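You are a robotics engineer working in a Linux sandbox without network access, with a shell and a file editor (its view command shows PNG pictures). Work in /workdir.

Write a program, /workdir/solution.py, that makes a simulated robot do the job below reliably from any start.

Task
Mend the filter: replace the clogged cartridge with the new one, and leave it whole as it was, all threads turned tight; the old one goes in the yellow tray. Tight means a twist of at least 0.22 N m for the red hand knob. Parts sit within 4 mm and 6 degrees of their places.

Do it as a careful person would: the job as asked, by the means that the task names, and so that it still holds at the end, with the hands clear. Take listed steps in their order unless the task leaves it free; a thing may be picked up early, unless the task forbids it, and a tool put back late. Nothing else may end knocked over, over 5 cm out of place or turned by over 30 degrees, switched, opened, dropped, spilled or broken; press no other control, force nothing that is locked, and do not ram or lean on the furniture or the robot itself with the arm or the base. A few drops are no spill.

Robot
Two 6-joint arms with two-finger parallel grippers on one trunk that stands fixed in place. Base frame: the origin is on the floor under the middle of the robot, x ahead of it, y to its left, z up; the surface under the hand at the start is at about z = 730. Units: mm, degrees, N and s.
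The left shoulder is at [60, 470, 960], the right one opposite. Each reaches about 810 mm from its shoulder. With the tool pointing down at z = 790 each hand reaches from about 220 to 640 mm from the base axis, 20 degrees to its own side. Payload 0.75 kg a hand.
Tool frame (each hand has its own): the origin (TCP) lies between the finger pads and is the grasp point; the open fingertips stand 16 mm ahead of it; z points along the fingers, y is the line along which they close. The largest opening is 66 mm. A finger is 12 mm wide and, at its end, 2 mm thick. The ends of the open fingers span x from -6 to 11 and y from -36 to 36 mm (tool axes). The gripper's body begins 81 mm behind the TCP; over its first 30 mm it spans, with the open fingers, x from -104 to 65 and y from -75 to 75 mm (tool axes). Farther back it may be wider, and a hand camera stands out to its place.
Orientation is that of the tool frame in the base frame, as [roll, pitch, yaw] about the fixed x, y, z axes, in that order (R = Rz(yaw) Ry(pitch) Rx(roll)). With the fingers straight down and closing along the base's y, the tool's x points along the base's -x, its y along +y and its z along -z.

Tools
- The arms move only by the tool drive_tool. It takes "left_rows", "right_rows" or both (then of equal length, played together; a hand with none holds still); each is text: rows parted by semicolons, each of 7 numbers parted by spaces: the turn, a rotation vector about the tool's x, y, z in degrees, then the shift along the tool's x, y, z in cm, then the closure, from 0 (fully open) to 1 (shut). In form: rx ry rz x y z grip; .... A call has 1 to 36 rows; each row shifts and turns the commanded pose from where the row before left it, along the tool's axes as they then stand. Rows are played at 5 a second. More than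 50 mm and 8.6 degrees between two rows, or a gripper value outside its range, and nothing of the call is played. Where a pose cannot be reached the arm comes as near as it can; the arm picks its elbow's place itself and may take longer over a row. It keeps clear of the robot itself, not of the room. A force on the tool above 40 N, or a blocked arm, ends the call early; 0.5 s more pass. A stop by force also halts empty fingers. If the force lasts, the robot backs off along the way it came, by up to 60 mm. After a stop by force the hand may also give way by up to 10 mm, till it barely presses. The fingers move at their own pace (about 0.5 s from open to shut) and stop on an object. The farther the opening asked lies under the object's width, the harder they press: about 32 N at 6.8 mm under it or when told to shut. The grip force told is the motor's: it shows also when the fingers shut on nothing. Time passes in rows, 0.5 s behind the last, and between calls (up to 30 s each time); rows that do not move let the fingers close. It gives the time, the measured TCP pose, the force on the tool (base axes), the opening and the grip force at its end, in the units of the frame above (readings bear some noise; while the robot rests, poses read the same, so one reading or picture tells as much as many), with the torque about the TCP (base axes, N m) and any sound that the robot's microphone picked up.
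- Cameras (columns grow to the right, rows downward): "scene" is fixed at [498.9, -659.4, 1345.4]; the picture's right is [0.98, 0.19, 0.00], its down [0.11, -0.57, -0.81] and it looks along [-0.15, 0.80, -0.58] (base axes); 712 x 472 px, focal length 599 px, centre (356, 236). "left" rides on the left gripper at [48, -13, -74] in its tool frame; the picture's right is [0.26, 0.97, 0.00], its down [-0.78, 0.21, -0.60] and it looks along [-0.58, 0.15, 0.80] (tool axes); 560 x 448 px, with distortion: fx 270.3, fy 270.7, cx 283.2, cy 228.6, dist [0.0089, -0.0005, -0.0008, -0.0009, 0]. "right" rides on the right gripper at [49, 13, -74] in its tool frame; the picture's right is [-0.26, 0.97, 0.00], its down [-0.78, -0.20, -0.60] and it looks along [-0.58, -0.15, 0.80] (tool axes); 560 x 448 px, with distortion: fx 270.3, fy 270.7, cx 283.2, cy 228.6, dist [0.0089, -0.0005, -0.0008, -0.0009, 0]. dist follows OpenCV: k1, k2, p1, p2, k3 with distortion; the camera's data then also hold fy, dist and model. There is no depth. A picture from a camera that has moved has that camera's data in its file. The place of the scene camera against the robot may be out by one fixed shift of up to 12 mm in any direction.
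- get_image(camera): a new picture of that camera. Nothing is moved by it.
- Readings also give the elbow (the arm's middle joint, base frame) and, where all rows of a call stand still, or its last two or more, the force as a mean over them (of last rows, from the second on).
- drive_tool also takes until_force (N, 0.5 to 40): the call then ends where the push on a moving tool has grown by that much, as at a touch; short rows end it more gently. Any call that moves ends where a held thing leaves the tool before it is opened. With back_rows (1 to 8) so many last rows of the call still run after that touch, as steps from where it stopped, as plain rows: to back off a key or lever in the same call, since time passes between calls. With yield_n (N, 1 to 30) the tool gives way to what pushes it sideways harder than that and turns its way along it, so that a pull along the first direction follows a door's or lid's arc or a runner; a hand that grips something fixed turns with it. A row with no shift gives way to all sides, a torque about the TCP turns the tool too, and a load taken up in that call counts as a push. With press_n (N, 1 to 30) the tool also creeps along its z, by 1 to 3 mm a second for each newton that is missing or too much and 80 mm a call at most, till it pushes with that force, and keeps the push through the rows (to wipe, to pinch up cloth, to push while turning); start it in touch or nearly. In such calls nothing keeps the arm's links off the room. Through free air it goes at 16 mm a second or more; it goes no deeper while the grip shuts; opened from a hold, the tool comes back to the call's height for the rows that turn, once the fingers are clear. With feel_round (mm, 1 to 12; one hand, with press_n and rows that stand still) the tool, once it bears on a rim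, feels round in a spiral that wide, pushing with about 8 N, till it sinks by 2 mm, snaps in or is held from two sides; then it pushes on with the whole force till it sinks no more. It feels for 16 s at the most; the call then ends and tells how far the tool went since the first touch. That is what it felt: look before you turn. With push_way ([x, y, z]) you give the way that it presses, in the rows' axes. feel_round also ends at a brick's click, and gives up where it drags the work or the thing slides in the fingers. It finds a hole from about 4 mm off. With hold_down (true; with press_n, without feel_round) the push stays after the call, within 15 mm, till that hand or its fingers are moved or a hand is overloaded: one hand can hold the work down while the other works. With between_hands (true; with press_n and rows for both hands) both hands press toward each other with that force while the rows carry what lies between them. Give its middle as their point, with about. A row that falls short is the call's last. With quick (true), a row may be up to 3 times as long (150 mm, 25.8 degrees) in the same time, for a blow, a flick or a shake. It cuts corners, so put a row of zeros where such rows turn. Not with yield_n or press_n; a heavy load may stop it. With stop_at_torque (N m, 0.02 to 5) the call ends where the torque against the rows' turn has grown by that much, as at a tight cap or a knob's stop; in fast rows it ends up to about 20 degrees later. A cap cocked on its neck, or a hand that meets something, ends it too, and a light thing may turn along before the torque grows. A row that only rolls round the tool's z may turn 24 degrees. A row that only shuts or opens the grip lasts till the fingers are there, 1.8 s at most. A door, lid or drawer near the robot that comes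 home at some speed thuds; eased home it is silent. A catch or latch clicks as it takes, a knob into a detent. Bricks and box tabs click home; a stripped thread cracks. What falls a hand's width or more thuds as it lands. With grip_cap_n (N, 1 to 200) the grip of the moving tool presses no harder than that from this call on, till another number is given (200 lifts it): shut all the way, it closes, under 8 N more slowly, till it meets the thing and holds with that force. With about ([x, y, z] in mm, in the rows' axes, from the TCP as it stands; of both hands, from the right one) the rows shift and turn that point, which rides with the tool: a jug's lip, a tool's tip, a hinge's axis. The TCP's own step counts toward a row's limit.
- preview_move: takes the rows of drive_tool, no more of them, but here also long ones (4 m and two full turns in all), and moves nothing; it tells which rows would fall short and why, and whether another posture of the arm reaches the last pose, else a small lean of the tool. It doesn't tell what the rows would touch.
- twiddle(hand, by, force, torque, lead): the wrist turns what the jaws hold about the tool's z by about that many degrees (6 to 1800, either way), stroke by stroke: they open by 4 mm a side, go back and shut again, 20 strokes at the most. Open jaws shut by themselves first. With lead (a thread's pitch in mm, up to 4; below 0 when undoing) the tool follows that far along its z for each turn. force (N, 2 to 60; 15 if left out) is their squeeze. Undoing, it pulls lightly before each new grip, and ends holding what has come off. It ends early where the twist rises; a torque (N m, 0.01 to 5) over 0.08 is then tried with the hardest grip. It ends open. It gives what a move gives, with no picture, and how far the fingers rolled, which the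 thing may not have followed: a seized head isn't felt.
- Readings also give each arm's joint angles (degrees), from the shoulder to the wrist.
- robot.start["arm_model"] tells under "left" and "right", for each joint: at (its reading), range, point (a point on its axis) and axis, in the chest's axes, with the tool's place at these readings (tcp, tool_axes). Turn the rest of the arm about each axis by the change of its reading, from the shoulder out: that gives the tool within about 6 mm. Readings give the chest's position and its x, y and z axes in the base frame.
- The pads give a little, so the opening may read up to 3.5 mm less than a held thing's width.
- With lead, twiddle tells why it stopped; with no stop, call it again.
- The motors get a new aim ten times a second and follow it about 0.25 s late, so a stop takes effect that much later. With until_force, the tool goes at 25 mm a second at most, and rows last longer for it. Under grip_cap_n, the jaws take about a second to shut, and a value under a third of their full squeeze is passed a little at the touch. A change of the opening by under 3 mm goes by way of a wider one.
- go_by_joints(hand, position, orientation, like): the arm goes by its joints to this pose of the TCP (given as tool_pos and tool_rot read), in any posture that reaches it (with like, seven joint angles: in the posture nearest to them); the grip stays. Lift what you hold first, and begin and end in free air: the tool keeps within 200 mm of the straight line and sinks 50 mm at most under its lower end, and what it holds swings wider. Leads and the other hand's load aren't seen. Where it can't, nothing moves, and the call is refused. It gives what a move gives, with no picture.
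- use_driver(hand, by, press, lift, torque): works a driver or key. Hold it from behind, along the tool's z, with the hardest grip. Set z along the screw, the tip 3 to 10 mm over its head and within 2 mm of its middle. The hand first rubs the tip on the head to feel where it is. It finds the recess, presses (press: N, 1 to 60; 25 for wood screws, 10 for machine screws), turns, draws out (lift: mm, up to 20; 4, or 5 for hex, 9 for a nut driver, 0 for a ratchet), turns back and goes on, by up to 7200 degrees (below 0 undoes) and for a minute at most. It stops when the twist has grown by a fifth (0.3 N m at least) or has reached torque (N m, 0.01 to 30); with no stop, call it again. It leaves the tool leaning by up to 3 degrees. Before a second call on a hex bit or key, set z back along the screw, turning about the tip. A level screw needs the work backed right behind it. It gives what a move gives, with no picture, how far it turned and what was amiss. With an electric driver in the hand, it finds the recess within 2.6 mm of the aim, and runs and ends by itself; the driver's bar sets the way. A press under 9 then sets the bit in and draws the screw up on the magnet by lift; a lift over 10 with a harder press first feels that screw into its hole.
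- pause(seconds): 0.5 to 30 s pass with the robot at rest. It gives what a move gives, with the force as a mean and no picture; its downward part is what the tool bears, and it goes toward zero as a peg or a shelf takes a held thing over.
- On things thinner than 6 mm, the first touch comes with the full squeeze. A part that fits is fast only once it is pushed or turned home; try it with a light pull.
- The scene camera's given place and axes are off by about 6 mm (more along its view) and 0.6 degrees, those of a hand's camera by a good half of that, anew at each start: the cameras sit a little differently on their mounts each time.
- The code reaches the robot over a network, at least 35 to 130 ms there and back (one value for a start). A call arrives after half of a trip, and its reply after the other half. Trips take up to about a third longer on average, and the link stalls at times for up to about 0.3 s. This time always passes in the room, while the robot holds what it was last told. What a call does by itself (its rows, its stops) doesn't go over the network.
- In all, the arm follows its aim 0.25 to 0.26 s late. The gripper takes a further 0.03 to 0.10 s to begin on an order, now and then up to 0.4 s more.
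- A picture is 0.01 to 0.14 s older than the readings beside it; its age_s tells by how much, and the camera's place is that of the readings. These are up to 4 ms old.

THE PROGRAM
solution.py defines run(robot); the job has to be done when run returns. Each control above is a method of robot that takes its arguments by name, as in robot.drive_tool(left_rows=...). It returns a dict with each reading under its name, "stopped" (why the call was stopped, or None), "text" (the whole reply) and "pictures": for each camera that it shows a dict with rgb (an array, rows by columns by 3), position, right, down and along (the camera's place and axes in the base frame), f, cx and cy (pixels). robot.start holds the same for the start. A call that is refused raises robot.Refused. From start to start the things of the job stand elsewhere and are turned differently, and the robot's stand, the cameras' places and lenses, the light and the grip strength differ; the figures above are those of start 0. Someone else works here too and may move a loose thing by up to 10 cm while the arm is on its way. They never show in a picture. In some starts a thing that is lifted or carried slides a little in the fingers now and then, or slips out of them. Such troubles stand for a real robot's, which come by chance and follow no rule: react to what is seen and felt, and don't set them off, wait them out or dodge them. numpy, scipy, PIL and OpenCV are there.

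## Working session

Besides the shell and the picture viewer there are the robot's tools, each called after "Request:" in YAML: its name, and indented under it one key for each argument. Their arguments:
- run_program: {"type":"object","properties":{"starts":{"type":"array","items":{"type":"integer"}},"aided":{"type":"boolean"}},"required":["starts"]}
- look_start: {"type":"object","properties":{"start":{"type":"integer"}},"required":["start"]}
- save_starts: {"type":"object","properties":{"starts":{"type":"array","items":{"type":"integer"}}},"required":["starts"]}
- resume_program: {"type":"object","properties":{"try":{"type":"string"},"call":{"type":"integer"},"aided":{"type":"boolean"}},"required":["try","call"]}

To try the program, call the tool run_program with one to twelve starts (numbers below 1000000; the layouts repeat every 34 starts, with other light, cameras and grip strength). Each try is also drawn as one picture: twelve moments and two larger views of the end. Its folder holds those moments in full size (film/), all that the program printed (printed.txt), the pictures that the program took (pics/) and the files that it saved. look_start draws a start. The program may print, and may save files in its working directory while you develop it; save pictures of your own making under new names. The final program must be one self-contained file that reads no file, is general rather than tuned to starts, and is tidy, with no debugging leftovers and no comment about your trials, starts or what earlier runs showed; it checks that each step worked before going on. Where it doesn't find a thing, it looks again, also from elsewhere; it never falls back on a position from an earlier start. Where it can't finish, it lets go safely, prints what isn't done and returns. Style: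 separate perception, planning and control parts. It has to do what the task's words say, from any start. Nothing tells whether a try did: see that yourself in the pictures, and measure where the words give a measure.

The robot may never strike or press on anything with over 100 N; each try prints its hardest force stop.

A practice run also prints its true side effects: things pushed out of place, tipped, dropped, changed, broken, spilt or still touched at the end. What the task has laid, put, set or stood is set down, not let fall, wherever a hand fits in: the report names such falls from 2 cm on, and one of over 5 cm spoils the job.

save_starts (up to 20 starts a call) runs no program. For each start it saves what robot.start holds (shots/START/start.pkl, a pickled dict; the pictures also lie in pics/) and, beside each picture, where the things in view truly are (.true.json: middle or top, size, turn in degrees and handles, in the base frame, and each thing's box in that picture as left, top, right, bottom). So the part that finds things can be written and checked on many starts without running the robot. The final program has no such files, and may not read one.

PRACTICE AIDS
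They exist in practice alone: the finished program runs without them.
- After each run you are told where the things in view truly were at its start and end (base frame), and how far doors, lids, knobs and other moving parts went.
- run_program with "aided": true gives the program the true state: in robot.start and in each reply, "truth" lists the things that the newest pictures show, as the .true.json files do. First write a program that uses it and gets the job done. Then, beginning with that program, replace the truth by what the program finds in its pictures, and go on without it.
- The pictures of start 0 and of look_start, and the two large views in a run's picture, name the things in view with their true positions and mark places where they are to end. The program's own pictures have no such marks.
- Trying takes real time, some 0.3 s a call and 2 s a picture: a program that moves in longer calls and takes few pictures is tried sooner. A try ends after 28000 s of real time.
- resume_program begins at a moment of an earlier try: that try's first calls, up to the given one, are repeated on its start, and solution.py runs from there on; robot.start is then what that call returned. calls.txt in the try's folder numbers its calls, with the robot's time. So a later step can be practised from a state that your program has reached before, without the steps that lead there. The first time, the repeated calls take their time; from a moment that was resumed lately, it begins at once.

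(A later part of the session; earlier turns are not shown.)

```bash
cd /workdir && cat src/c_models.py src/d_scene.py
```

```text
# ======================================================================================
# Perception: what the things look like
# ======================================================================================

BENCH_Z, BOARD_Z = 730.0, 742.0
BENCH_EDGE_X, BENCH_BACK_X, BENCH_END, WALL_X = -209.0, 225.3, 445.0, 229.0
BOARD = (-124.0, 104.0, 314.0)          # the green mat: near x, far x, half length
LABEL = (-121.5, -107.0, 75.0)          # the white label, likewise
PLATE = (55.0, 60.0, 10.0)              # the pot's foot plate: half widths, height
FULL_OPENING = 66.0

# dent: the depth between five lobes. bevel: by how much a smaller top face is narrower and higher.
Drum = namedtuple("Drum", "radius low high colour dent bevel", defaults=(0.0, None))


def drum_rings(drum, count=60):
    """Points round each of a drum's rims, the lowest rim first."""
    angle = np.linspace(0, 2 * np.pi, count, endpoint=False)
    radius = drum.radius - drum.dent * (1 - np.cos(5 * angle)) / 2
    ring = radius[:, None] * np.column_stack([np.cos(angle), np.sin(angle), 0 * angle])
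    rings = [ring + drum.low * EZ, ring + drum.high * EZ]
    if drum.bevel:
        rings.append(ring * (1 - drum.bevel[0] / drum.radius) + (drum.high + drum.bevel[1]) * EZ)
    return rings


def drum_edges(drum, eye):
    """A drum's outline as seen from the eye."""
    rings = drum_rings(drum)
    tangents = unit(np.roll(rings[0], -1, 0) - np.roll(rings[0], 1, 0))
    outward = np.cross(tangents, EZ)
    slopes = [outward, *(unit(upper - lower) for lower, upper in zip(rings, rings[1:])), -outward]
    edges = Edges()
    for ring, below, above in zip(rings, slopes, slopes[1:]):
        below_shows, above_shows = ((np.cross(tangents, slope) * (eye - ring)).sum(1) > 0 for slope in (below, above))
        rim = Edges(ring, tangents, np.where(above_shows[:, None], above, -below), drum.colour, None)
        edges += rim[below_shows != above_shows]
    if drum.colour not in PLEATED and not drum.dent and norm(eye[:2]) > drum.radius:
        low, high = (drum.low + 1) * EZ, (drum.high - 1) * EZ
        for side in (-1, 1):
            out = level(bearing(eye) + side * np.degrees(np.arccos(drum.radius / norm(eye[:2]))))
            count = 6 if drum.high - drum.low > 8 else 3
            edges += line_edge(drum.radius * out + low, drum.radius * out + high, -out, drum.colour, None, count)
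    return edges


def drum_faces(drum, eye):
    """Points inside a drum's outline as seen from the eye, with their colour as the inner side's."""
    radius = drum.radius - drum.dent
    ring = np.array([level(angle) for angle in range(0, 360, 20)])
    disc = radius * ring * np.resize((0.75, 0.35) if drum.dent else 0.7, (len(ring), 1))
    faces = [(disc + drum.low * EZ, -EZ), (disc + drum.high * EZ, EZ)]
    faces += [(radius * ring + z * EZ, ring) for z in np.arange(drum.low + 5, drum.high - 4, 8)]
    points = [points[(unit(eye - points) * normal).sum(1) > 0.35] for points, normal in faces]
    return Edges(np.vstack(points), inner=drum.colour)


def stack_points(drums, eye, features):
    """The edges or faces of a stack of drums, without what the drums hide, or all but hide, of each other."""
    shown = Edges()
    for drum in drums:
        own = features(drum, eye)
        for other in drums:
            if other is not drum:
                radius = other.radius + 0.03 * np.maximum(0, abs(own.points[:, 2] - other.low) - 20)
                own = own[~behind_cylinder(own.points, eye, other.low * EZ, radius, other.high - other.low)]
        shown += own
    return shown


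def board_edges(eye):
    """The edges of the fixed things: the mat, its label and the foot of the wall."""
    near, far, end = BOARD
    z = BOARD_Z
    edges = line_edge((far, -end, z), (far, end, z), -EX, "board", "wood", 90)
    edges += line_edge((BENCH_BACK_X, -450, BENCH_Z), (BENCH_BACK_X, 450, BENCH_Z), -EX, "wood", "wall", 70)
    edges += line_edge((BENCH_EDGE_X, -400, BENCH_Z), (BENCH_EDGE_X, 400, BENCH_Z), EX, "wood", None, 60)
    for x, inward in zip(LABEL[:2], (EX, -EX)):
        edges += line_edge((x, -LABEL[2], z), (x, LABEL[2], z), inward, "label", "board", 25)
    for side in (-1, 1):
        edges += line_edge((near, side * 85, z), (near, side * end, z), EX, "board", "wood", 35)
        edges += line_edge((near, side * end, z), (far, side * end, z), -side * EY, "board", "wood", 40)
        y = side * LABEL[2]
        edges += line_edge((LABEL[0] + 2, y, z), (LABEL[1] - 2, y, z), -side * EY, "label", "board", 6)
    return edges[~behind_cylinder(edges.points, eye, vec(0, 0, 750), 51, 108)]


def pot_edges(eye):
    """The edges of the pot's foot plate, in the pot's frame."""
    edges = Edges()
    for side in (-1, 1):
        for out, across, reach, half in ((side * EX, EY, *PLATE[:2]), (side * EY, EX, *PLATE[1::-1])):
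            middle = out * reach + EZ * (2 if eye @ out > reach else PLATE[2])
            edges += line_edge(middle - (half - 4) * across, middle + (half - 4) * across, -out, "pot", "board", 26)
    return edges[~behind_cylinder(edges.points, eye, 8 * EZ, 51, 108)]


def finger_corners(side, opening, back):
    """Where a finger's two long outline edges are, this far back from its tip, in the tool frame."""
    y, z = opening / 2, 14.95 - back
    return (vec(-0.74 - 0.350 * back, side * (y - 0.08 + 0.095 * back), z),
            vec(8.83 + 0.211 * back, side * (y + 2.47 + 0.402 * back), z))


def finger_edges(eye):
    """The outline of the open fingers in the hand's camera."""
    edges = Edges()
    for side in (-1, 1):
        far, near = zip(*(finger_corners(side, FULL_OPENING, back) for back in (3, 30, 50)))
        edges += line_edge((0.3, side * 33, 14.95), (7.8, side * 33, 14.95), -EZ, "black", None, 10)
        edges += line_edge(far[0], far[2], EX, "black", None, 22)
        edges += line_edge(near[0], near[1], -EX, "black", None, 20)
    return edges


# ======================================================================================
# Perception: where the things are
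# ======================================================================================

STUD_TOP, NIPPLE_Z = 142.0, 33.0        # above the pot's foot
POT_BODY = (50.0, 63.0)                 # radius, height
NIPPLE_END = 69.0                       # from the pot's axis, along y
TRAY = (85.0, 60.0, 30.0)               # half widths, height
TRAY_Y, TRAY_FLOOR = 245.0, 746.0


class Trouble(Exception):
    """A step did not work."""


class Part:
    """A round part. Its frame has the origin in the middle of its foot and z along its axis.

    bulk: cylinders on its foot that hold it, each as radius and height, the widest first.
    seat: the foot's height above the pot's foot when it is fitted. bore: the height at which
    it meets the stud's tip. grip: the height of the grasp point. lean: how the fingers lean on
    it. rests: the ways in which it can lie, each as its tilt and the height of its origin.
    """

    def __init__(self, name, drums, bulk, seat=0, bore=0, grip=0, lean=0, rests=(), reversible=False):
        self.name, self.drums, self.rests, self.reversible = name, drums, rests, reversible
        self.seat, self.bore, self.grip, self.lean = seat, bore, grip, lean
        self.bulk, self.radius, self.height = bulk, bulk[0][0], bulk[-1][1]
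        self.head = drums[-1]
        self.width = 2 * self.head.radius - self.head.dent - 1
        self.spins = range(-36, 36, 12) if self.head.dent else [0]
        self.pose = None
        self.fitted = self.fallen = False       # on the stud; not set down since it last slipped

    def edges(self, eye):
        return stack_points(self.drums, eye, drum_edges)

    def faces(self, eye):
        return stack_points(self.drums, eye, drum_faces)

    def hull(self):
        return np.vstack([ring for drum in self.drums for ring in drum_rings(drum, 20)])

    @property
    def upright(self):
        return angle_between(self.pose.axis, EZ) < 15

    @property
    def middle(self):
        return self.middle_at(self.pose)

    def middle_at(self, pose):
        return pose(self.height / 2 * EZ)

    @property
    def step(self):
        """The turn from one even grasp on its lobes to the next, or 0 where any grasp will do."""
        return 36 if self.head.dent and self.upright else 0

    def rest_height(self, tilt):
        """The height of its origin when it touches the floor with this tilt."""
        cos, sin, _ = level(tilt)
        return max(radius * sin - min(0, height * cos) for radius, height in self.bulk)

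    def end_for_end(self, pose):
        return pose @ Pose(self.height * EZ, UPSIDE_DOWN)


def make_cartridge(name, colour):
    drums = [Drum(27, 0, 6.4, "cap"), Drum(25, 6.4, 78.6, colour), Drum(27, 78.6, 85, "cap")]
    return Part(name, drums, [(27, 85)], seat=20, grip=71, lean=-12, rests=[(0, 0), (90, 26.5)], reversible=True)


def make_hood():
    drums, bulk = [Drum(20, 57.7, 77, "neck")], [(49, 40), (40, 52), (30, 57), (20, 77)]
    return Part("hood", drums, bulk, seat=54, bore=57, grip=76, lean=-12, rests=[(0, 0), (90, 48)])


def make_knob():
    drums = [Drum(8.6, 0.4, 9, "brass"), Drum(20.1, 10, 21, "knob", 3.25, (3, 3))]
    return Part("knob", drums, [(20, 24)], seat=131, grip=20, rests=[(0, 0), (45, 5.7), (90, 16.5), (180, 24)])


def stud_edges(eye):
    """The outline of the stud's tip against the hood's neck, in the hood's frame."""
    edges = drum_edges(Drum(4, 78, 87, "steel", 0, (1, 1)), eye)
    return Edges(edges.points, edges.tangents, edges.inward, "steel", "neck")[edges.points[:, 2] > 78.5]


def likeness(tones, colour, tolerance=0.2):
    return np.exp(-0.5 * (norm(tones - TONES[colour]) / tolerance) ** 2)


def on_board(points, margin=0.0):
    x, y = points[..., 0], points[..., 1]
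    return (x > BOARD[0] + margin) & (x < BOARD[1] - margin) & (abs(y) < BOARD[2] - margin)


def in_tray(points, tray, margin=0.0):
    return (abs(tray.inverse()(points)[..., :2]) < np.array(TRAY[:2]) - margin).all(-1)


def locate_kit(pictures):
    """The kit's origin in the base frame, roughly: where the colours of mat, bench and tray fit best."""
    names = ("board", "wood", "tray", "wall")
    points = np.column_stack([grid((200, 25), (400, 25)), np.full(17 * 33, BOARD_Z)])
    points = points[(norm(points[:, :2]) > 100) & (points[:, 0] > -180)]
    expected = np.where(in_tray(points, Pose(TRAY_Y * EY)), 2, np.where(on_board(points), 0, 1))
    points = np.vstack([points, [(WALL_X, y, BENCH_Z + 40) for y in range(-400, 401, 25)]])
    expected = np.r_[expected, np.full(33, 3)]
    origins = np.column_stack([grid((200, 10), (350, 10)) + (450, 0), np.zeros(41 * 71)])
    total = np.zeros(len(origins))
    for picture in pictures:
        alike = np.array([likeness(picture.tones, name) for name in names])
        kinds = np.where(alike.max(0) > 0.3, alike.argmax(0), -1)
        at = picture.project(origins[:, None] + points)
        shown = picture.shows(at)
        index = np.where(shown[..., None], at, 0).astype(int)
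        kind = kinds[index[..., 1], index[..., 0]]
        total += (np.where(kind == expected, np.where(expected == 1, 0.5, 1), -1) * (kind >= 0) * shown).sum(1)
    return origins[total.argmax()]


class Scene:
    """What is known of the things on the bench, in the kit frame."""

    def __init__(self):
        self.pot = Pose(BOARD_Z * EZ)
        self.tray = Pose(vec(0, TRAY_Y, BOARD_Z))
        self.stud_play = np.zeros(3)        # from the fitted hood's axis to the stud's
        self.stand = None                   # the upper front edge of the robot's own base plate
        self.old, self.new = make_cartridge("old cartridge", "dirt"), make_cartridge("new cartridge", "paper")
        self.hood, self.knob = make_hood(), make_knob()
        self.parts = [self.old, self.new, self.hood, self.knob]
        for part in (self.old, self.hood, self.knob):
            part.pose, part.fitted = self.on_stud(part.seat), True

    def on_stud(self, height):
        return Pose(self.pot.p + height * EZ)

    def over_stud(self, pose):
        return norm((pose.p - self.pot.p)[:2]) < 20

    def rise(self, part, pose=None):
        """How far a part on the stud is above its seat."""
        return (pose or part.pose).p[2] - self.pot.p[2] - part.seat

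    def move_pot(self, pose):
        for part in self.parts:
            if part.fitted:
                part.pose = part.pose.shifted(pose.p - self.pot.p)
        self.pot = pose

    def floor(self, points):
        """The height of what a thing stands on there."""
        return np.where(in_tray(points, self.tray), TRAY_FLOOR, np.where(on_board(points), BOARD_Z, BENCH_Z))

    def unhidden(self, picture, pose, edges):
        """The points of a part at this pose that the pot does not hide."""
        return edges[~behind_cylinder(pose(edges.points), picture.camera.p, self.pot.p, *POT_BODY)]

    def model(self, picture, part, pose):
        return lambda eye: self.unhidden(picture, pose, part.edges(eye))

    def at_rest(self, part, pose):
        """The pose close to this one in which the part stands upright or lies on the floor, or None."""
        tilt = angle_between(pose.axis, EZ)
        if tilt < 15:
            return Pose(pose.p, turn_onto(pose.axis, EZ) @ pose.R)
        floors = self.floor(pose(np.outer((0, part.height), EZ)))
        for rest, height in part.rests:
            if abs(tilt - rest) < 22 and abs(pose.p[2] - floors[0] - height) < 15:
                axis = turn(bearing(pose.axis) * EZ) @ turn(rest * EY) @ EZ + np.diff(floors) / part.height * EZ
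                return Pose((*pose.p[:2], floors[0] + height), turn_onto(pose.axis, axis) @ pose.R)
        return None

    def track(self, picture, part, pose):
        """Looks for a part close to this pose, at rest if it may be; gives its pose and the Match."""
        model, best = self.model(picture, part, pose), None
        priors = [(self.at_rest(part, pose), spread(0.2, 0.2, 10, 6, 6, 3 if part.fitted else 1)),
                  (pose, spread(6, 6, 10, 6, 6, 4))]
        for prior, covariance in [entry for entry in priors if entry[0]]:
            guesses = [prior.spun(spin).shifted((*step, 0)) for spin in part.spins for step in grid((6, 2), (6, 2))]
            estimate, match = fit_pose(picture, model, picture.camera.inverse().__matmul__, covariance, guesses, 8, 3)
            if best is None or match.share > best[1].share + 0.15:
                best = estimate.pose, match
            if match.share > 0.72:
                break
        return best

    def quality(self, picture, part, pose, match):
        """How well both the outline and the colours of a part at this pose agree with the picture, from 0 to 1."""
        return min(match.share, 1) * self.face_share(picture, part, pose)

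    def face_share(self, picture, part, pose):
        """The share of a part's faces that show in their own colours if it is at this pose."""
        faces = self.unhidden(picture, pose, part.faces(pose.inverse()(picture.camera.p)))
        at = picture.project(pose(faces.points))
        shown = picture.shows(at)
        return np.mean(alike(sample(picture.tones, at[None, shown])[0], faces.inner[shown])) if shown.sum() > 5 else 0

    def patches(self, picture, part):
        """The middle pixels of the largest patches in the colour of a part's head that no other part explains."""
        mask = (alike(picture.tones, TONES[part.head.colour]) & (picture.covered == 0)).astype(np.uint8)
        for other in self.parts:
            if other is not part and other.pose is not None and other.head.colour == part.head.colour:
                cv2.fillConvexPoly(mask, picture.hull((picture.camera.inverse() @ other.pose)(other.hull())), 0)
        mask = cv2.morphologyEx(mask, cv2.MORPH_OPEN, np.ones((3, 3), np.uint8))
        _, _, stats, centres = cv2.connectedComponentsWithStats(mask)
        spots = picture.on_level(centres, BOARD_Z + part.height)
        likely = (stats[:, 4] > 50) & (spots[:, 0] > BENCH_EDGE_X - 40) & (norm(spots - picture.camera.p) < 700)
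        return [centres[k] for k in np.argsort(-stats[:, 4]) if k and likely[k]][:6]

    def poses_at(self, picture, part, pixel, tilt, heights):
        """The two likeliest poses with this tilt for a part whose head shows at a pixel.

        heights: of the part's origin over the floor; all but the first two count only on the pot.
        """
        head, to_camera, rated = (part.head.low + part.head.high) / 2 * EZ, picture.camera.inverse(), []
        for heading in np.linspace(0, 360, int(23.5 * level(tilt)[1]) + 1, endpoint=False):
            R = turn(heading * EZ) @ turn(tilt * EY)
            for k, rise in enumerate(np.add(heights, (R @ head)[2])):
                spot = picture.on_level([pixel], self.floor(picture.on_level([pixel], BOARD_Z + rise)[0]) + rise)[0]
                if BENCH_EDGE_X < spot[0] < WALL_X and (k < 2 or norm((spot - self.pot.p)[:2]) < 70):
                    poses = [Pose(spot - R @ head + (*step, 0), R) for step in grid((12, 4), (12, 4))]
                    rates = rate_guesses(picture, part.edges, [to_camera @ pose for pose in poses], 3)
                    if rates.max() > 10:
                        pose = poses[rates.argmax()]
                        rated.append((rates.max() * self.face_share(picture, part, pose), pose))
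        return [pose for rate, pose in sorted(rated, key=lambda entry: -entry[0])[:2] if rate > 7]

    def sightings(self, picture, part):
        """The five likeliest poses of a part that may lie or lean anywhere in the picture, the best first."""
        rests = [(tilt, [height]) for tilt, height in part.rests]
        for tilt in range(0, 181, 18):
            rests.append((tilt, part.rest_height(tilt) + np.arange(0, STUD_TOP if tilt <= 90 else 20, 13)))
        others, found = [other.middle for other in self.parts if other is not part and other.pose], []
        for pixel, rest in product(self.patches(picture, part), rests):
            for guess in self.poses_at(picture, part, pixel, *rest):
                pose, match = self.track(picture, part, guess)
                quality = self.quality(picture, part, pose, match)
                if match.count >= 28 and quality > 0.5 and all(norm(part.middle_at(pose) - p) > 25 for p in others):
                    found.append((match.count * quality, pose))
        return [pose for _, pose in sorted(found, key=lambda entry: -entry[0])[:5]]

    def confirm(self, first, second, part, guesses):
        """Fits a part to two pictures, whose cameras may disagree a little; tells whether it fits both."""
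        best, disagreement = (0, None), Estimate(Pose(), spread(0.01, 0.01, 0.01, 1.5, 1.5, 1.5))
        for guess in guesses:
            views = [(first, self.model(first, part, guess), lambda pose, shift: first.camera.inverse() @ shift @ pose),
                     (second, self.model(second, part, guess), lambda pose, _: second.camera.inverse() @ pose)]
            (fit, _), matches = fit_poses([Estimate(guess, spread(10, 10, 10, 8, 8, 8)), disagreement], views, 18)
            counts = [match.count for match in matches]
            qualities = [self.quality(view[0], part, fit.pose, match) for view, match in zip(views, matches)]
            if np.dot(counts, qualities) > max(best[0], 45) and min(qualities) > 0.45 and min(counts) >= 18:
                best = np.dot(counts, qualities), fit.pose
        return self.note(part, best[1])

    def note(self, part, pose):
        """Takes a pose, if there is one, as the part's; tells whether there was one.

        Of two like ends the foot is taken to be the lower one, or the one nearer to where the part fell from.
        """
        if pose is None:
            return False
        if part.reversible:
            lay = part.pose and abs(part.pose.axis[2]) < 0.5
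            top = part.pose.axis if lay else part.middle_at(pose) - (part.pose or self.pot).p
            if (pose.axis[2] if abs(pose.axis[2]) > 0.3 else top[:2] @ pose.axis[:2]) < 0:
                pose = part.end_for_end(pose)
        hull = pose(part.hull())
        part.pose = pose.shifted((min(0, WALL_X - hull[:, 0].max()), 0, max(0, BENCH_Z - hull[:, 2].min())))
        part.fitted = self.over_stud(pose) and part.upright
        return True

    def follow(self, picture, part, guesses=()):
        """Looks for a part at the guesses and where it was; notes its pose and tells whether it was found."""
        for guess in filter(None, [*guesses, part.pose]):
            pose, match = self.track(picture, part, guess)
            if match.count >= 22 and match.share > 0.6:
                return self.note(part, self.right_way_up(picture, part, pose))
        return False

    def right_way_up(self, picture, part, pose):
        """The knob has much the same outline either way up; gives the pose whose colours agree with the picture."""
        if part is not self.knob or self.over_stud(pose):
            return pose
        over = pose @ Pose((part.head.low + part.head.high) * EZ, turn(180 * EX))
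        return over if self.face_share(picture, part, over) > self.face_share(picture, part, pose) + 0.25 else pose

    def find(self, picture, part):
        """Like follow, but a part that was over the stud is also looked for on it."""
        if self.follow(picture, part):
            return True
        if part.pose is None or not self.over_stud(part.pose):
            return False
        self.find_pot(picture)
        return self.follow(picture, part, [self.on_stud(part.seat + rise) for rise in (0, 7, 14)])

    def find_stud(self, picture):
        """Where the stud's foot seems to be from this camera: by the fitted hood if it shows, else by the pot."""
        if self.hood.fitted:
            neck, match = self.track(picture, self.hood, self.hood.pose)
            if match.count >= 22 and match.share > 0.7:
                place = picture.camera.inverse().__matmul__
                stud, match = fit_pose(picture, stud_edges, place, spread(0.01, 0.01, 0.01, 1, 1, 0.1), [neck], 3)
                if match.count >= 25 and norm(stud.pose.p - neck.p) < 1.5:
                    self.stud_play = stud.pose.p - neck.p
                return Pose((*(neck.p + self.stud_play)[:2], BOARD_Z))
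        return self.on_stud(0)

    def find_pot(self, picture):
        """Looks for the pot's plate near its last place, then farther off; tells whether it was found."""
        place = picture.camera.inverse().__matmul__
        for reach, step, yaws in ((12, 2, (6, 3)), (108, 6, (30, 6))):
            guesses = [self.pot.spun(yaw).shifted((x, y, 0)) for x, y, yaw in grid((reach, step), (reach, step), yaws)]
            pot, match = fit_pose(picture, pot_edges, place, spread(0.01, 0.01, 5, 6, 6, 0.01), guesses, 8)
            if match.count >= 25 and match.share > 0.6:
                self.move_pot(pot.pose)
                return True
        return False

    def find_tray(self, picture):
        """Lays the tray's outline over the yellow in the picture; tells whether enough of it shows."""
        cell = 6
        spots = np.column_stack([grid((240, cell), (300, cell)) + (0, 200), np.full(81 * 101, BOARD_Z + TRAY[2] / 2)])
        seen = picture.camera.inverse()(spots).reshape(81, 101, 3)
        at = picture.pixels(seen)
        yellow = likeness(sample(picture.tones, at), "tray", 0.3) > 0.4
        votes = (np.where(yellow, 1, -1) * picture.shows(at) * (seen[..., 2] > 15)).astype(np.float32).ravel()
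        present = votes[in_tray(spots, self.tray)].sum()
        best = present + 0.15 * abs(present), self.tray
        window = np.column_stack([grid((108, cell), (108, cell)), np.zeros(37 * 37)])
        for yaw in range(-90, 90, 6):
            outline = in_tray(window, Pose().spun(yaw)).reshape(37, 37).astype(np.float32)
            score = cv2.filter2D(votes.reshape(81, 101), -1, outline, borderType=cv2.BORDER_CONSTANT).ravel()
            if score.max() > best[0]:
                best = score.max(), Pose((*spots[score.argmax(), :2], BOARD_Z)).spun(yaw)
        shows = best[0] * cell ** 2 > 0.4 * 4 * TRAY[0] * TRAY[1]
        if shows:
            self.tray = best[1]
        return shows


class HandCamera:
    """A hand's camera: measures how it sits on the hand, where the hand is and how a part sits in the fingers."""

    def __init__(self, mount):
        self.told_mount = self.mount = mount
        self.finger_count = 0
        self.gain = np.ones(3)

    def prepare(self, data, opening):
        """The picture with its colours evened out and the fingers left out."""
        picture = Picture(data, self.gain)
        if opening > FULL_OPENING - 0.5 and self.finger_count < 100:
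            guesses = [self.told_mount.shifted(step) for step in grid((8, 2), (6, 2), (8, 2))]
            covariance = spread(0.25, 0.25, 0.25, 5, 5, 5)
            estimate, match = fit_pose(picture, finger_edges, Pose.inverse, covariance, guesses, 18, 5)
            if match.count > max(self.finger_count, 60):
                self.mount, self.finger_count = estimate.pose, match.count
        for side in (-1, 1):
            tip, middle, root = (finger_corners(side, opening, back) for back in (0, 62, 78))
            picture.cover(self.mount.inverse()([*tip, *middle, root[0]]))
        return picture

    def measure_hold(self, picture, part, hold):
        """The held part's pose in the tool frame, or None; leaves the part out of the picture."""
        pivot = Pose(hold.inverse().p * EZ)
        to_camera, grasp = self.mount.inverse(), hold @ pivot
        covariance = spread(1, 3, 10, 3, 1.5, 3)

        def place(pose):
            return to_camera @ pose @ pivot.inverse()

        for slides in (np.zeros((1, 3)), grid((20, 5), (8, 2), (12, 3)), grid((20, 5), (8, 2), (9, 3)) + (0, 0, 21)):
            spins = part.spins if slides.any() else [0]
            guesses = [grasp.spun(spin).nudged(vec(0, tilt, 0, x, 0, z)) for spin in spins for tilt, x, z in slides]
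            estimate, match = fit_pose(picture, part.edges, place, covariance, guesses, 12, 5)
            if match.count >= 20 and match.share > 0.6:
                picture.cover(place(estimate.pose)(part.hull()))
                return estimate.pose @ pivot.inverse()
        picture.cover(place(grasp)(part.hull()))
        return None

    def locate(self, picture, tool, pot):
        """Refines the estimates of the tool and the pot; gives them and the Matches of board and pot."""
        def to_camera(pose, *_):
            return (pose @ self.mount).inverse()

        def all_edges(eye):
            return board_edges(eye) + pot_edges(pot.pose.inverse()(eye)).placed(pot.pose)

        doubt = np.sqrt(np.diag(tool.covariance)[:3].max() + np.diag(tool.covariance)[3:].max() / 25)
        if doubt > 0.8:
            axes, span = (tool.pose @ self.mount).R, min(3 * doubt, 12)
            turns = grid((span, 1), (span, 1), (min(span, 6), 2)) @ axes.T
            guesses = [tool.pose.nudged(np.r_[step, 0, 0, 0]) for step in turns]
            rates = rate_guesses(picture, all_edges, [to_camera(guess) for guess in guesses])
            tool = Estimate(guesses[rates.argmax()], tool.covariance)
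        views = [(picture, board_edges, to_camera), (picture, pot_edges, lambda hand, pose: to_camera(hand) @ pose)]
        return fit_poses([tool, pot], views, 18 if doubt > 3 else 12 if doubt > 0.8 else 8)

    def balance(self, picture):
        """Sets the colour gain by the green mat."""
        at = picture.project(np.column_stack([grid((90, 15), (300, 20)), np.full(13 * 31, BOARD_Z)]))
        at = at[picture.shows(at)][None]
        if at.size:
            colours = sample(picture.rgb, at)[0][likeness(sample(picture.tones, at)[0], "board") > 0.4]
            if len(colours) > 40:
                self.gain = self.gain * (np.array(COLOURS["board"]) / np.median(colours, axis=0)) ** 0.7
```

```bash
cd /workdir && cat src/e_plan.py
```

```text
# ======================================================================================
# Planning: grasps, free places and routes
# ======================================================================================

WRIST_LENGTH = 200.0                    # from the wrist's centre to the grasp point
EASY_REACH, FULL_REACH = 555.0, 602.0   # from the shoulder to the wrist's centre
EASY_ROLL, FULL_ROLL = 158.0, 171.0     # of the last joint, either way
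NARROW = 11.0                           # how much wider than a part the fingers open in a narrow place
OVER_STUD = STUD_TOP + 14               # a part's foot at this height is clear of the stud
MARGIN = 25.0                           # kept from everything on the way from one place to another

FAR = 2000.0
FIXED_BOXES = np.array([                # each by its lowest and its highest corner
    [(WALL_X, -FAR, 0), (FAR, FAR, FAR)],
    [(-FAR, -FAR, 0), (FAR, FAR, BENCH_Z - 3)],
    [(BOARD[0], -BOARD[2], 0), (BOARD[1], BOARD[2], BOARD_Z - 3)],
    [(0, 505, 0), (FAR, FAR, 1000)],    # the leaflets that stand on the benches to the left and right
    [(0, -FAR, 0), (FAR, -685, 1000)],
])

# A tool pose, the part's pose in the tool frame, and how far the fingers are open.
Plan = namedtuple("Plan", "cost pose hold opening", defaults=(None, FULL_OPENING))


@lru_cache
def hand_points(opening):
    """Points on the outside of the hand, in the tool frame."""
    points = []
    for side in (-1, 1):
        for back in range(0, 91, 15):
            far, near = finger_corners(side, opening, back)
            points += [far, near, (far[0], near[1], far[2]), (near[0], far[1], far[2])]
    points += [(x, y, z) for x in (-27, 2, 32) for y in np.linspace(-75, 75, 7) for z in (-81, -105)]
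    points += [(x, y, z) for x in np.linspace(-104, 65, 8) for y in (-28, 0, 28) for z in (-75, -130)]
    points += [(x, y, -62) for x in (35, 65) for y in (-30, 0, 30)]
    points += [50 * level(angle) - back * EZ for angle in range(0, 360, 45) for back in (150, 200, 245)]
    return np.array(points, float)


def outline_points(part):
    ring = np.array([level(angle) for angle in range(0, 360, 30)] + [np.zeros(3)])
    return np.vstack([radius * ring + z * EZ for radius, height in part.bulk for z in (0, height / 2, height)])


def clearances(scene, points, without=None):
    """The least distance from a set of points, or from each of several, to each piece of furniture and each thing."""
    boxes = [*FIXED_BOXES, ((-FAR, -FAR, 0), (scene.stand[0], FAR, scene.stand[2]))]
    gaps = [np.maximum(low - points, points - high).max(-1) for low, high in boxes]
    nipples = scene.pot @ Pose((0, NIPPLE_END, NIPPLE_Z), turn(90 * EX))
    drums = [(scene.pot, 82, PLATE[2]), (scene.pot, *POT_BODY), (scene.pot, 5, STUD_TOP), (nipples, 9, 2 * NIPPLE_END)]
    drums += [(part.pose, *size) for part in scene.parts if part is not without and part.pose for size in part.bulk]
    for pose, radius, height in drums:
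        local = pose.inverse()(points)
        gaps.append(np.maximum(norm(local[..., :2]) - radius, abs(local[..., 2] - height / 2) - height / 2))
    outside, z = (abs(scene.tray.inverse()(points)[..., :2]) - TRAY[:2]).max(-1), points[..., 2]
    gaps += [np.maximum(abs(outside + 2) - 2, z - BOARD_Z - TRAY[2]), np.maximum(outside, z - TRAY_FLOOR + 3)]
    return np.min(gaps, axis=-1)


def clearance(scene, points, without=None):
    return float(clearances(scene, points, without).min())


def opening_to_let_go(scene, arm):
    """Wide, unless the fingers would then meet something beside the held part."""
    narrow = arm.part.width + NARROW
    rooms = [clearance(scene, arm.pose(hand_points(opening)), arm.part) for opening in (narrow, FULL_OPENING)]
    return narrow if rooms[1] < min(rooms[0] - 2, 5) else FULL_OPENING


def hold_for(part, lean=None, grip=None):
    """How an upright part sits in a tool that leans by this much toward where its camera faces."""
    lean = part.lean if lean is None else lean
    return Pose((grip or part.grip) * EZ, turn(-lean * EY) @ UPSIDE_DOWN).inverse()


def hover_height(part, upright=True):
    """How far above its grasp the fingertips are well over a part."""
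    return 30 + (part.height - part.grip if upright else part.radius)


def raised(pose, height):
    """The tool pose moved up in the plane between its fingers."""
    closing = pose.R[:, 1]
    return pose.shifted(height * unit(EZ - closing[2] * closing))


def aligned(pose, hold, place, step=0):
    """The tool pose, turned least from this one, at which a part with this hold is at the place.

    The part's spin about its axis is free, or free by multiples of `step`.
    """
    R = turn_onto(pose.R @ hold.axis, place.axis) @ pose.R
    if step:
        R = turn(place.axis * wrapped(rotvec(place.R @ (R @ hold.R).T) @ place.axis, step)) @ R
    return Pose(place.p - R @ hold.p, R)


def wrist_distance(arm, pose):
    """How far the wrist's centre is from the shoulder."""
    return norm(arm.in_base(pose)(-WRIST_LENGTH * EZ) - arm.kinematics.shoulder)


def to_shoulder(arm, point):
    """The level way from a point to the arm's shoulder."""
    return (arm.kinematics.shoulder - arm.kit(point)) * (1, 1, 0)


def slanted(scene, arm, part, place, pivot):
    """The place as the hand has to treat it.

    The knob is turned with the hand upright. On the stud that can be just out of reach, and the
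    hand leans outward by a few degrees, about the point at height `pivot` on the knob's axis.
    """
    if part is not scene.knob or not scene.over_stud(place):
        return place
    highest = Pose(scene.on_stud(part.seat + part.grip + hover_height(part)).p, UPSIDE_DOWN)
    lean = np.clip(np.degrees((wrist_distance(arm, highest) - FULL_REACH + 1.5) / WRIST_LENGTH), 0, 8)
    tip = turn(lean * np.cross(EZ, unit(to_shoulder(arm, place.p))))
    return Pose(place(pivot * EZ), tip @ place.R) @ Pose(-pivot * EZ)


def grasp_place(scene, arm, part):
    return slanted(scene, arm, part, part.pose, part.grip)


def cheapest(plans):
    return min(filter(None, plans), key=lambda plan: plan.cost, default=None)


def plan_reach(scene, arm, part, place, hold, rise, step=10, narrow=False):
    """The easiest tool pose with a part, held like this, at the place and `rise` above it; or None.

    The part may be spun about its axis by multiples of `step`. In a narrow place the fingers
    open only a little and may come close to other things.
    """
    opening, least_room = (part.width + NARROW, 0) if narrow else (FULL_OPENING, 6)
    rated, drop = [], 6 if part and arm.part is part else 0     # a deep hold brings the fingertips down first
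    for spin in range(0, 360, step):
        pose = place.spun(spin) @ hold.inverse()
        reach = max(wrist_distance(arm, pose), wrist_distance(arm, raised(pose, rise)))
        if reach < FULL_REACH and pose.axis[2] < -0.2:
            room = clearance(scene, raised(pose, drop)(hand_points(opening)), part)
            if room > least_room:
                flat_view, askew = max(0, 0.6 + pose.R[2] @ arm.camera.mount.axis), abs(pose.R[2, 1])
                cost = 0.02 * reach + max(0, reach - EASY_REACH) + 3 * max(0, 25 - room) + 40 * flat_view + 100 * askew
                rated.append(Plan(cost, pose, hold, opening))
    best = None
    for plan in sorted(rated, key=lambda entry: entry.cost):
        if best and plan.cost > best.cost:
            break
        q, miss = arm.solve(plan.pose)
        inside = (abs(q - arm.kinematics.limits.T) > 7).all() and abs(q[ROLL]) < EASY_ROLL
        if miss < 1 and inside and q[WRIST] > 15 and abs(q[FOREARM]) < 100:
            extra = 0.015 * abs(q[ROLL] - arm.joints[ROLL]) + max(0, 35 - q[WRIST])
            best = cheapest([best, plan._replace(cost=plan.cost + extra)])
    return best


def plan_grasp(scene, arm, part):
    """The grasp on an upright part with which it can be fitted, or None."""
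    if not part.upright:
        return None
    rise = max(hover_height(part), (OVER_STUD - part.seat) * part.fitted)
    return plan_reach(scene, arm, part, grasp_place(scene, arm, part), hold_for(part), rise, part.step or 10)


def plan_view(scene, arm, target, unlike=None):
    """A tool pose from which the camera sees a point clear of the fingers and of the pot, or None.

    unlike: a place from which the point has been seen already.
    """
    sight, plans = arm.camera.mount(vec(0, -70, 310)), []
    for lean, spin in product((-20, 0, 20), range(0, 360, 30)):
        place, hold = Pose(target).spun(spin), Pose(sight, UPSIDE_DOWN @ turn(lean * EY))
        eye = (place @ hold.inverse())(arm.camera.mount.p)
        if unlike is None or angle_between(eye - target, unlike - target) > 25:
            plan = plan_reach(scene, arm, None, place, hold, 0, 360)
            hidden = behind_cylinder(target[None], eye, scene.pot.p, POT_BODY[0] + 15, STUD_TOP - 20)[0]
            plans.append(plan and plan._replace(cost=plan.cost + 100 * hidden))
    return cheapest(plans)


def can_stand(hold):
    """Whether a part that is held like this can be stood on its foot."""
    return hold.axis[2] < -0.3 and hold.inverse()(hand_points(FULL_OPENING))[:, 2].min() > -2


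def fits_round(part, hold):
    """Whether the hand is clear of the rest of a part that it holds like this."""
    points = hold.inverse()(hand_points(FULL_OPENING))
    points = points[points[:, 2] > 0]
    return not any(((norm(points[:, :2]) < radius) & (points[:, 2] < height)).any() for radius, height in part.bulk)


def squared(pose):
    """The pose spun about its axis until its y is level."""
    across = unit(np.cross(EZ, pose.axis) + 1e-3 * EY)
    return Pose(pose.p, np.column_stack([np.cross(across, pose.axis), across, pose.axis]))


def possible_holds(part):
    """The ways to hold a loose part, each with a cost; the most useful for standing it up come first."""
    tilt, holds = angle_between(part.pose.axis, EZ), []
    grips = [part.grip]
    if not part.upright:
        grips.append(part.height - part.grip if part.reversible else (part.head.low + part.head.high) / 2)
    for lean, grip, back in product((part.lean, *range(-170, 181, 10)), grips, (0, 6, 11)):
        hold = hold_for(part, lean, grip).shifted(back * EZ)
        if abs(abs(lean) - tilt) < 65 and fits_round(part, hold):
            cost = abs(lean - part.lean) if part.upright else abs(abs(lean) - tilt / 2)
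            holds.append((cost + 5 * back + 100 * (not can_stand(hold)) + 0.3 * (part.grip - grip), hold))
    return sorted(holds, key=lambda entry: entry[0])


def plan_any_grasp(scene, arm, part):
    """A grasp with which a loose part can be stood upright elsewhere, or at least laid better; or None."""
    place, best = part.pose if part.upright else squared(part.pose), None
    for narrow, (cost, hold) in product((False, True), possible_holds(part)):
        if best is None or cost + 300 * narrow < best.cost - 10:
            plan = plan_reach(scene, arm, part, place, hold, hover_height(part, part.upright), part.step or 10, narrow)
            best = cheapest([best, plan and plan._replace(cost=plan.cost + cost + 300 * narrow)])
    return best


def resting_poses(part, spot, tilt):
    """The ways in which a part can rest with this tilt and its middle over a spot."""
    for heading in range(0, 360, 30) if tilt % 180 else [0]:
        R = turn(heading * EZ) @ turn(tilt * EY)
        yield Pose(spot + dict(part.rests)[tilt] * EZ - R[:, 2] * (1, 1, 0) * part.height / 2, R)


def free_spot(scene, part, users, spared=(), tilt=0):
    """The best free place for a part to rest with this tilt, or None.

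    users: the arms that have to reach it, each with the holds of which one will do.
    spared: other parts, each with a place kept for it.
    """
    radius, step = (np.hypot(part.radius, part.height / 2), 20) if tilt else (part.radius, 10)
    spots = np.pad(grid((180, step), (400, step)), ((0, 0), (0, 1)))
    on_bench = (abs(spots[:, :2]) < (-BENCH_EDGE_X - radius - 10, BENCH_END - radius)).all(1)
    on_mat = on_board(spots, 4 + (radius if tilt else min(radius, 30)))
    spots = spots[on_mat | (on_bench & ~on_board(spots, -radius - 8))]
    spots[:, 2] = np.where(on_board(spots), BOARD_Z, BENCH_Z)
    room = [norm(np.maximum(abs(pose.inverse()(spots)[:, :2]) - half, 0))
            for pose, half in ((scene.pot, (PLATE[0], NIPPLE_END)), (scene.tray, TRAY[:2]))]
    for other in scene.parts:
        if other is not part and other.pose is not None and not other.fitted:
            size = other.radius if other.upright else other.height / 1.7
            room.append(norm(spots[:, :2] - other.middle[:2]) - size - 10)
    room += [norm(spots - place.p) - other.radius - 10 for other, place in spared if place]
    room = np.min(room, axis=0) - radius
    distance = np.array([norm(to_shoulder(arm, spots)) for arm, _ in users])
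    cost = 2 * np.maximum(0, 30 - room) + 0.05 * norm(spots - scene.pot.p) + 60 * ~on_board(spots)
    cost += np.maximum(0, spots[:, 0] - BOARD[1])
    cost += 0.5 * np.maximum(0, distance.max(0) - 540) + np.maximum(0, 330 - distance.min(0))
    best, rise, spin = None, hover_height(part, not tilt), 180 if tilt % 180 else 20
    for k in [k for k in np.argsort(cost) if room[k] > 6 and distance[:, k].max() < 680]:
        if best and cost[k] > best.cost - (40 if tilt else 11):
            break
        for place in resting_poses(part, spots[k], tilt):
            plans = (cheapest(plan_reach(scene, arm, part, place, hold, rise, spin) for hold in holds)
                     for arm, holds in users)
            plans = list(takewhile(bool, plans))
            if len(plans) == len(users):
                best = cheapest([best, Plan(cost[k] + max(plan.cost for plan in plans), place)])
    return best and best.pose


def better_rest(scene, arm, taker):
    """A free place where the held part rests nearer to upright, or can be grasped better next time; or None."""
    part = arm.part
    if can_stand(arm.hold):
        for user, leans in ((taker, [part.lean]), (arm, [part.lean]), (taker, [-40, 40])):
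            place = free_spot(scene, part, [(arm, [arm.hold]), (user, [hold_for(part, lean) for lean in leans])])
            if place:
                return place
    own = arm.hold.spun(bearing(arm.hold.R[1]) - 90)
    for tilt, _ in part.rests[1:]:
        if abs(angle_between(own.axis, -EZ) - tilt) < 65:
            holds = [hold_for(part, lean * max(tilt - 45, 25)).shifted(6 * EZ) for lean in (-1, 1)]
            place = free_spot(scene, part, [(arm, [own]), (arm, holds)], tilt=tilt)
            if place:
                return place
    return None


def within_reach(arm, pose):
    """The pose, drawn in toward the shoulder as far as needed."""
    inward = unit(to_shoulder(arm, pose.p))
    for _ in range(3):
        pose = pose.shifted(inward * max(0, wrist_distance(arm, pose) - FULL_REACH + 1))
    return pose


def route(scene, arm, goal):
    """Joint angles that lead to the goal, over everything in the way; a held part is kept low as far as it can be.

    The margin from a thing is less only next to an end of the way that is itself close to that thing.
    """
    points = hand_points(round(arm.width))
    if arm.part:
        points = np.vstack([points, arm.hold(outline_points(arm.part))])
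    start, end = arm.pose, arm.solve(goal)[0]
    ends = [(pose.p, clearances(scene, pose(points), arm.part)[:, None] - 3) for pose in (start, goal)]

    def corner(share, z, back=0):
        q = arm.joints + share * (end - arm.joints)
        pose = arm.pose_at(q)
        return arm.solve(within_reach(arm, pose.shifted((-back, 0, z - pose.p[2]))), q)[0]

    def room(path):
        """By how much a path keeps its margins, how close it comes to anything, and how high it goes."""
        poses = [arm.pose_at(q) for q in path]
        gaps = clearances(scene, np.array([pose(points) for pose in poses]), arm.part)
        places = np.array([pose.p for pose in poses])
        needed = np.minimum(*(gap + 0.5 * norm((places - place)[:, :2]) for place, gap in ends))
        return (gaps - np.minimum(needed, MARGIN)).min(), gaps.min(), places[:, 2].max()

    def free_until(shares, z):
        return [shares[0], *takewhile(lambda share: room([corner(share, z)])[0] >= 2, shares[1:])][-1]

    first, last, shares = start.p[2], goal.p[2], np.linspace(0, 1, 21)
    spans = [(0, 1)]
    if arm.part:
        spans.insert(0, (free_until(shares, first) if first < last + 25 else 0,
                         free_until(shares[::-1], last) if last < first + 25 else 1))
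    ways = ([corner(rise, first), corner(rise, z, back), corner(sink, z, back), corner(sink, last)]
            for (rise, sink), back, z in product(spans, (0, 70), np.arange(max(first, last), 1130, 12)) if rise < sink)
    least, passable = min(5, *(gap.min() for _, gap in ends)) - 3, []
    for corners in chain([[]] if arm.part is None or abs(last - first) < 25 else [], ways, [[]]):
        corners = [arm.joints, *corners, end]
        spare, gap, top = room(joint_path(arm, corners, 15))
        if gap >= least:
            passable.append((max(0, -spare) + 0.1 * top, corners))
        if spare >= 0:
            break
    if not passable:
        raise Trouble("there is no free way for the arm")
    return joint_path(arm, min(passable, key=lambda way: way[0])[1])


def eased(count):
    """The shares of a way that is gone in about `count` rows, slowly at both ends."""
    pace = np.ones(count) if count < 2 else np.r_[0.4, np.ones(count - 1), 0.45, 0.2]
    return np.cumsum(pace) / pace.sum()


def joint_path(arm, corners, speed=36):
    """Joint angles that lead through the corners, leaving out those that lie close to the next or the first."""
    def apart(a, b):
        return abs(a - b).max() > 0.7

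    inner = [a for a, b in zip(corners[1:], corners[2:]) if apart(a, b) and apart(a, corners[0])]
    path = []
    for a, b in zip([corners[0], *inner], [*inner, corners[-1]]):
        J = arm.kinematics.velocities((a + b) / 2)[1]
        count = int(max(norm(J[3:] @ (b - a)) / speed, norm(J[:3] @ (b - a)) / 7.5)) + 1
        path += [a + share * (b - a) for share in eased(count)]
    return path


def straight_path(arm, goal, speed):
    """Joint angles along the straight line to a pose, `speed` mm a row."""
    start, path, q = arm.pose, [], arm.joints
    twist = start.twist_to(goal)
    for share in eased(int(max(norm(twist[3:]) / speed, norm(twist[:3]) / 6)) + 1):
        q = arm.solve(start.nudged(twist * share), q)[0]
        path.append(q)
    return path


def with_roll(arm, pose, roll):
    """The tool pose spun so that the last joint stands at this angle."""
    return pose.spun(arm.solve(pose)[0][ROLL] - roll)
```

```bash
cd /workdir && cat src/f_control.py
```

```text
# ======================================================================================
# Control: one arm
# ======================================================================================

JOINT_SAG = vec(0, -0.9, 0.2, 0, -0.2, 0)             # how far a joint at rest trails its aim
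JOINT_SLACK = vec(0.1, 1.05, 0.36, 0.1, 0.17, 0.15)   # how much farther when it has to move
JOINT_DOUBT, TOOL_DOUBT = spread(1.5, 2, 3, 3.5, 3.5, 3.5), 6.0
KIT_DOUBT = spread(0.4, 0.4, 0.4, 15, 15, 2)
FIRM_GRIP, LIGHT_GRIP = 32, 14          # a light grip lets the turning knob wobble, so the pot is not rocked
SQUEEZE = 11                            # the firm grip needs an opening this far under a part's width


class Slipped(Trouble):
    """The held part has left the fingers."""


class Arm:
    """Moves one hand to poses in the kit frame.

    Each joint's reading is off by a fixed angle, and the hand beyond that by a slowly changing
    turn and shift; every picture of the hand's camera refines both. Sag and friction are
    learnt and made up joint by joint.
    """

    def __init__(self, robot, side, scene):
        self.robot, self.side, self.scene = robot, side, scene
        self.kinematics = Kinematics(robot.start, side)
        self.sag, self.slack = JOINT_SAG.copy(), JOINT_SLACK.copy()
        self.opening = FULL_OPENING
        self.part = self.hold = None
        self._take(robot.start)
        self.place_kit(Pose())
        self.aim = self.looked_from = self.joints
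        self.camera = HandCamera(self.read.inverse() @ Picture(robot.start["pictures"][side]).told)

    def place_kit(self, kit):
        """Takes the kit frame to be roughly at this pose in the base frame."""
        shifts = self.kinematics.velocities(self.joints)[1][3:] / TOOL_DOUBT
        self.kit, self.offsets, self.error = kit, np.zeros(6), np.zeros(6)
        self.covariance = block_diag(np.linalg.inv(np.linalg.inv(JOINT_DOUBT) + shifts.T @ shifts), KIT_DOUBT)

    def _take(self, reply):
        def reading(name):
            return np.array(reply[f"{self.side}_{name}"], float)

        self.read = Pose(reading("tool_pos"), Rotation.from_euler("xyz", reading("tool_rot"), degrees=True).as_matrix())
        self.joints, _ = self.kinematics.inverse(self.read, self.kinematics.angles(reading("joint angles")))
        self.width, self.force, self.torque = float(reading("width")), reading("force"), reading("torque")

    def pose_at(self, q):
        """The tool's true pose in the kit frame at these readings."""
        return (self.kit.inverse() @ self.kinematics.forward(q + self.offsets)).nudged(self.error)

    def in_base(self, pose):
        return self.kit @ pose.nudged(-self.error)

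    @property
    def pose(self):
        return self.pose_at(self.joints)

    @property
    def held_pose(self):
        return self.pose @ self.hold

    @property
    def twist(self):
        """The torque that the held thing sets against being screwed in."""
        return float(-self.torque @ self.read.axis)

    def solve(self, pose, seed=None):
        """The joint angles for a pose and their miss; given a seed, the last joint stays on its side."""
        q, miss = self.kinematics.inverse(self.in_base(pose), (self.joints if seed is None else seed) + self.offsets)
        q -= self.offsets
        if seed is not None:
            q[ROLL] = seed[ROLL] + wrapped(q[ROLL] - seed[ROLL])
        q[ROLL] = np.clip(q[ROLL], -FULL_ROLL, FULL_ROLL)
        return q, miss

    def _play(self, steps, grip=FIRM_GRIP, **options):
        """Plays rows, each a turn and a shift in mm along the tool's axes; tells whether they all ran."""
        closure = 1 - self.opening / FULL_OPENING
        for first in range(0, len(steps), 36):
            rows = "; ".join(" ".join(f"{value:.4f}" for value in (*step[:3], *(step[3:] / 10), closure))
                             for step in steps[first:first + 36])
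            reply = self.robot.drive_tool(**{f"{self.side}_rows": rows}, grip_cap_n=grip, **options)
            self._take(reply)
            ended = reply["stopped"] or "out of reach" in reply["text"]
            if ended:
                self.aim = self.joints if reply["stopped"] else self.joints + self.sag
                break
        if self.part and (self.width < self.opening + 3 or "left the tool" in reply["text"]):
            part, self.part = self.part, None
            if not part.fitted:
                part.pose, part.fallen = self.pose @ self.hold, True
            raise Slipped(f"the {part.name} slipped out of the fingers")
        return not ended

    def _steps(self, aims):
        """The rows that lead through the joint aims."""
        steps = []
        for aim in aims:
            a, b = self.kinematics.forward(self.aim), self.kinematics.forward(aim)
            twist = a.twist_to(b)
            count = int(max(norm(twist[3:]) / 48, norm(twist[:3]) / 8.4)) + 1
            poses = [a.nudged(twist * k / count) for k in range(count + 1)]
            steps += [np.r_[rotvec(c.R.T @ d.R), c.R.T @ (d.p - c.p)] for c, d in zip(poses, poses[1:])]
            self.aim = aim
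        return steps

    def follow(self, path, free=True, **options):
        """Drives through a list of joint angles. A free move ends with the joints eased off."""
        start, reached, way, aims = self.joints, self.joints, np.zeros(6), []
        for q in path:
            moves = abs(q - reached) > 0.04
            way, reached = np.where(moves, np.sign(q - reached), way), np.where(moves, q, reached)
            aims.append(np.where(way != 0, reached + self.sag + way * self.slack, self.aim))
        aims += [aims[-1]] * 2 + [aims[-1] - way * self.slack] * free
        done = self._play(self._steps(aims), **options)
        miss, far = (self.joints - reached) * abs(way), abs(reached - start) > 3
        if done and free and abs(miss).max() < 4:
            self.sag = self.sag - np.where(far, 0.7, 0.45) * miss
            change = -np.where(far, 0.1, 0.2) * way * np.clip(miss, -0.6, 0.6)
            self.slack = np.clip(self.slack + change, 0.3 * JOINT_SLACK, 2.5 * JOINT_SLACK)
        return done

    def ease_off(self):
        """Ends any push or pull."""
        self._play(self._steps([self.joints + self.sag]))

    def travel(self, goal):
        if not self.follow(route(self.scene, self, goal)):
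            raise Trouble("the arm was stopped on its way")

    def move(self, goal, speed=20, **options):
        return self.follow(straight_path(self, goal, speed), **options)

    def descend(self, goal, speed, **options):
        """Moves down to a pose from straight above it."""
        above = raised(goal, self.pose.p[2] - goal.p[2])
        if norm(above.p - self.pose.p) > 4:
            self.move(above)
        self.move(goal, speed, **options)

    def settle(self, goal, point=(0, 0, 0), across=0.8, height=2.5):
        """Closes in on a nearby pose; the last millimetres of a point of the tool are left to the wrist."""
        for _ in range(6):
            off, q = goal(point) - self.pose(point), self.joints.copy()
            if norm(off[:2]) > 3 or abs(off[2]) > height or norm(self.pose.twist_to(goal)[:3]) > 1.2:
                q = self.solve(goal, q)[0]
            elif norm(off[:2]) > across:
                q[FOREARM:ROLL] += np.linalg.solve(self.kinematics.velocities(q, point)[1][3:5, FOREARM:ROLL], off[:2])
            else:
                break
            self.follow([q])

    def lifted(self, height, q=None):
        """The joint angles with the hand lifted by the shoulder alone, which keeps its aim best."""
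        q = (self.joints if q is None else q).copy()
        q[SHOULDER] += height / self.kinematics.velocities(q)[1][5, SHOULDER]
        return q

    def above(self, goal, height):
        return self.pose_at(self.lifted(height, self.solve(goal, self.joints)[0]))

    def lift(self, height, **options):
        count = int(abs(height) / 4) + 1
        return self.follow([self.lifted(height * (k + 1) / count) for k in range(count)], **options)

    def roll_to(self, angle, speed=23, **options):
        """Turns the last joint alone, `speed` degrees a row."""
        way = angle - self.aim[ROLL]
        count = int(abs(way) / speed) + 1
        self.aim = np.r_[self.aim[:ROLL], angle]
        return self._play([vec(0, 0, -way / count, 0, 0, 0)] * count + [np.zeros(6)], **options)

    def open(self, width=FULL_OPENING):
        if self.part:
            self.part.pose, self.part.fallen = self.held_pose, False
        self.part, self.opening = None, width
        if abs(self.width - width) > 1:
            self._play([np.zeros(6)] * 2)

    def grip(self, part):
        """Shuts the fingers on a part that lies between them; tells whether they met it."""
        self.opening = part.width - SQUEEZE
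        self._play([np.zeros(6)] * 3)
        if abs(self.width - part.width) > 5:
            return False
        hold = self.pose.inverse() @ part.pose
        pivot = hold.inverse().p * EZ
        centred = Pose(hold(pivot) * (1, 0, 1), turn_onto(hold.axis, unit(hold.axis * (1, 0, 1))) @ hold.R)
        self.part, self.hold = part, centred @ Pose(-pivot)
        return True

    def look(self, data=None):
        """Takes a picture, and corrects by it the poses of the hand, the pot and the held part."""
        picture = self.camera.prepare(data or self.robot.get_image(camera=self.side)["pictures"][self.side], self.width)
        if self.part:
            self.hold = self.camera.measure_hold(picture, self.part, self.hold) or self.hold
        moved = abs(self.joints - self.looked_from)
        drift = min(norm(moved[:ROLL]) / 20 + moved[ROLL] / 400, 3)
        covariance = self.covariance + spread(*[0] * 6, *[0.06 + 0.3 * drift] * 3, *[0.2 + 1.0 * drift] * 3)
        effect = np.hstack([self.kinematics.velocities(self.joints + self.offsets)[1], np.eye(6)])
        prior = Estimate(self.pose, effect @ covariance @ effect.T)
        pot = Estimate(self.scene.pot, spread(0.01, 0.01, 1.5, 0.8, 0.8, 0.01))
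        (tool, pot), (board, plate) = self.camera.locate(picture, prior, pot)
        picture.located = board.count + plate.count >= 28 and board.share > 0.35
        picture.board, picture.plate = board, plate
        if picture.located:
            gain = covariance @ effect.T @ np.linalg.inv(prior.covariance)
            self.offsets = self.offsets + gain[:6] @ prior.pose.twist_to(tool.pose)
            self.error = self.error + self.pose.twist_to(tool.pose)
            self.covariance = covariance - gain @ (prior.covariance - tool.covariance) @ gain.T
            self.looked_from = self.joints
            if plate.count >= 12:
                self.scene.move_pot(pot.pose)
        picture.camera = self.pose @ self.camera.mount
        if picture.located:
            self.camera.balance(picture)
        return picture
```

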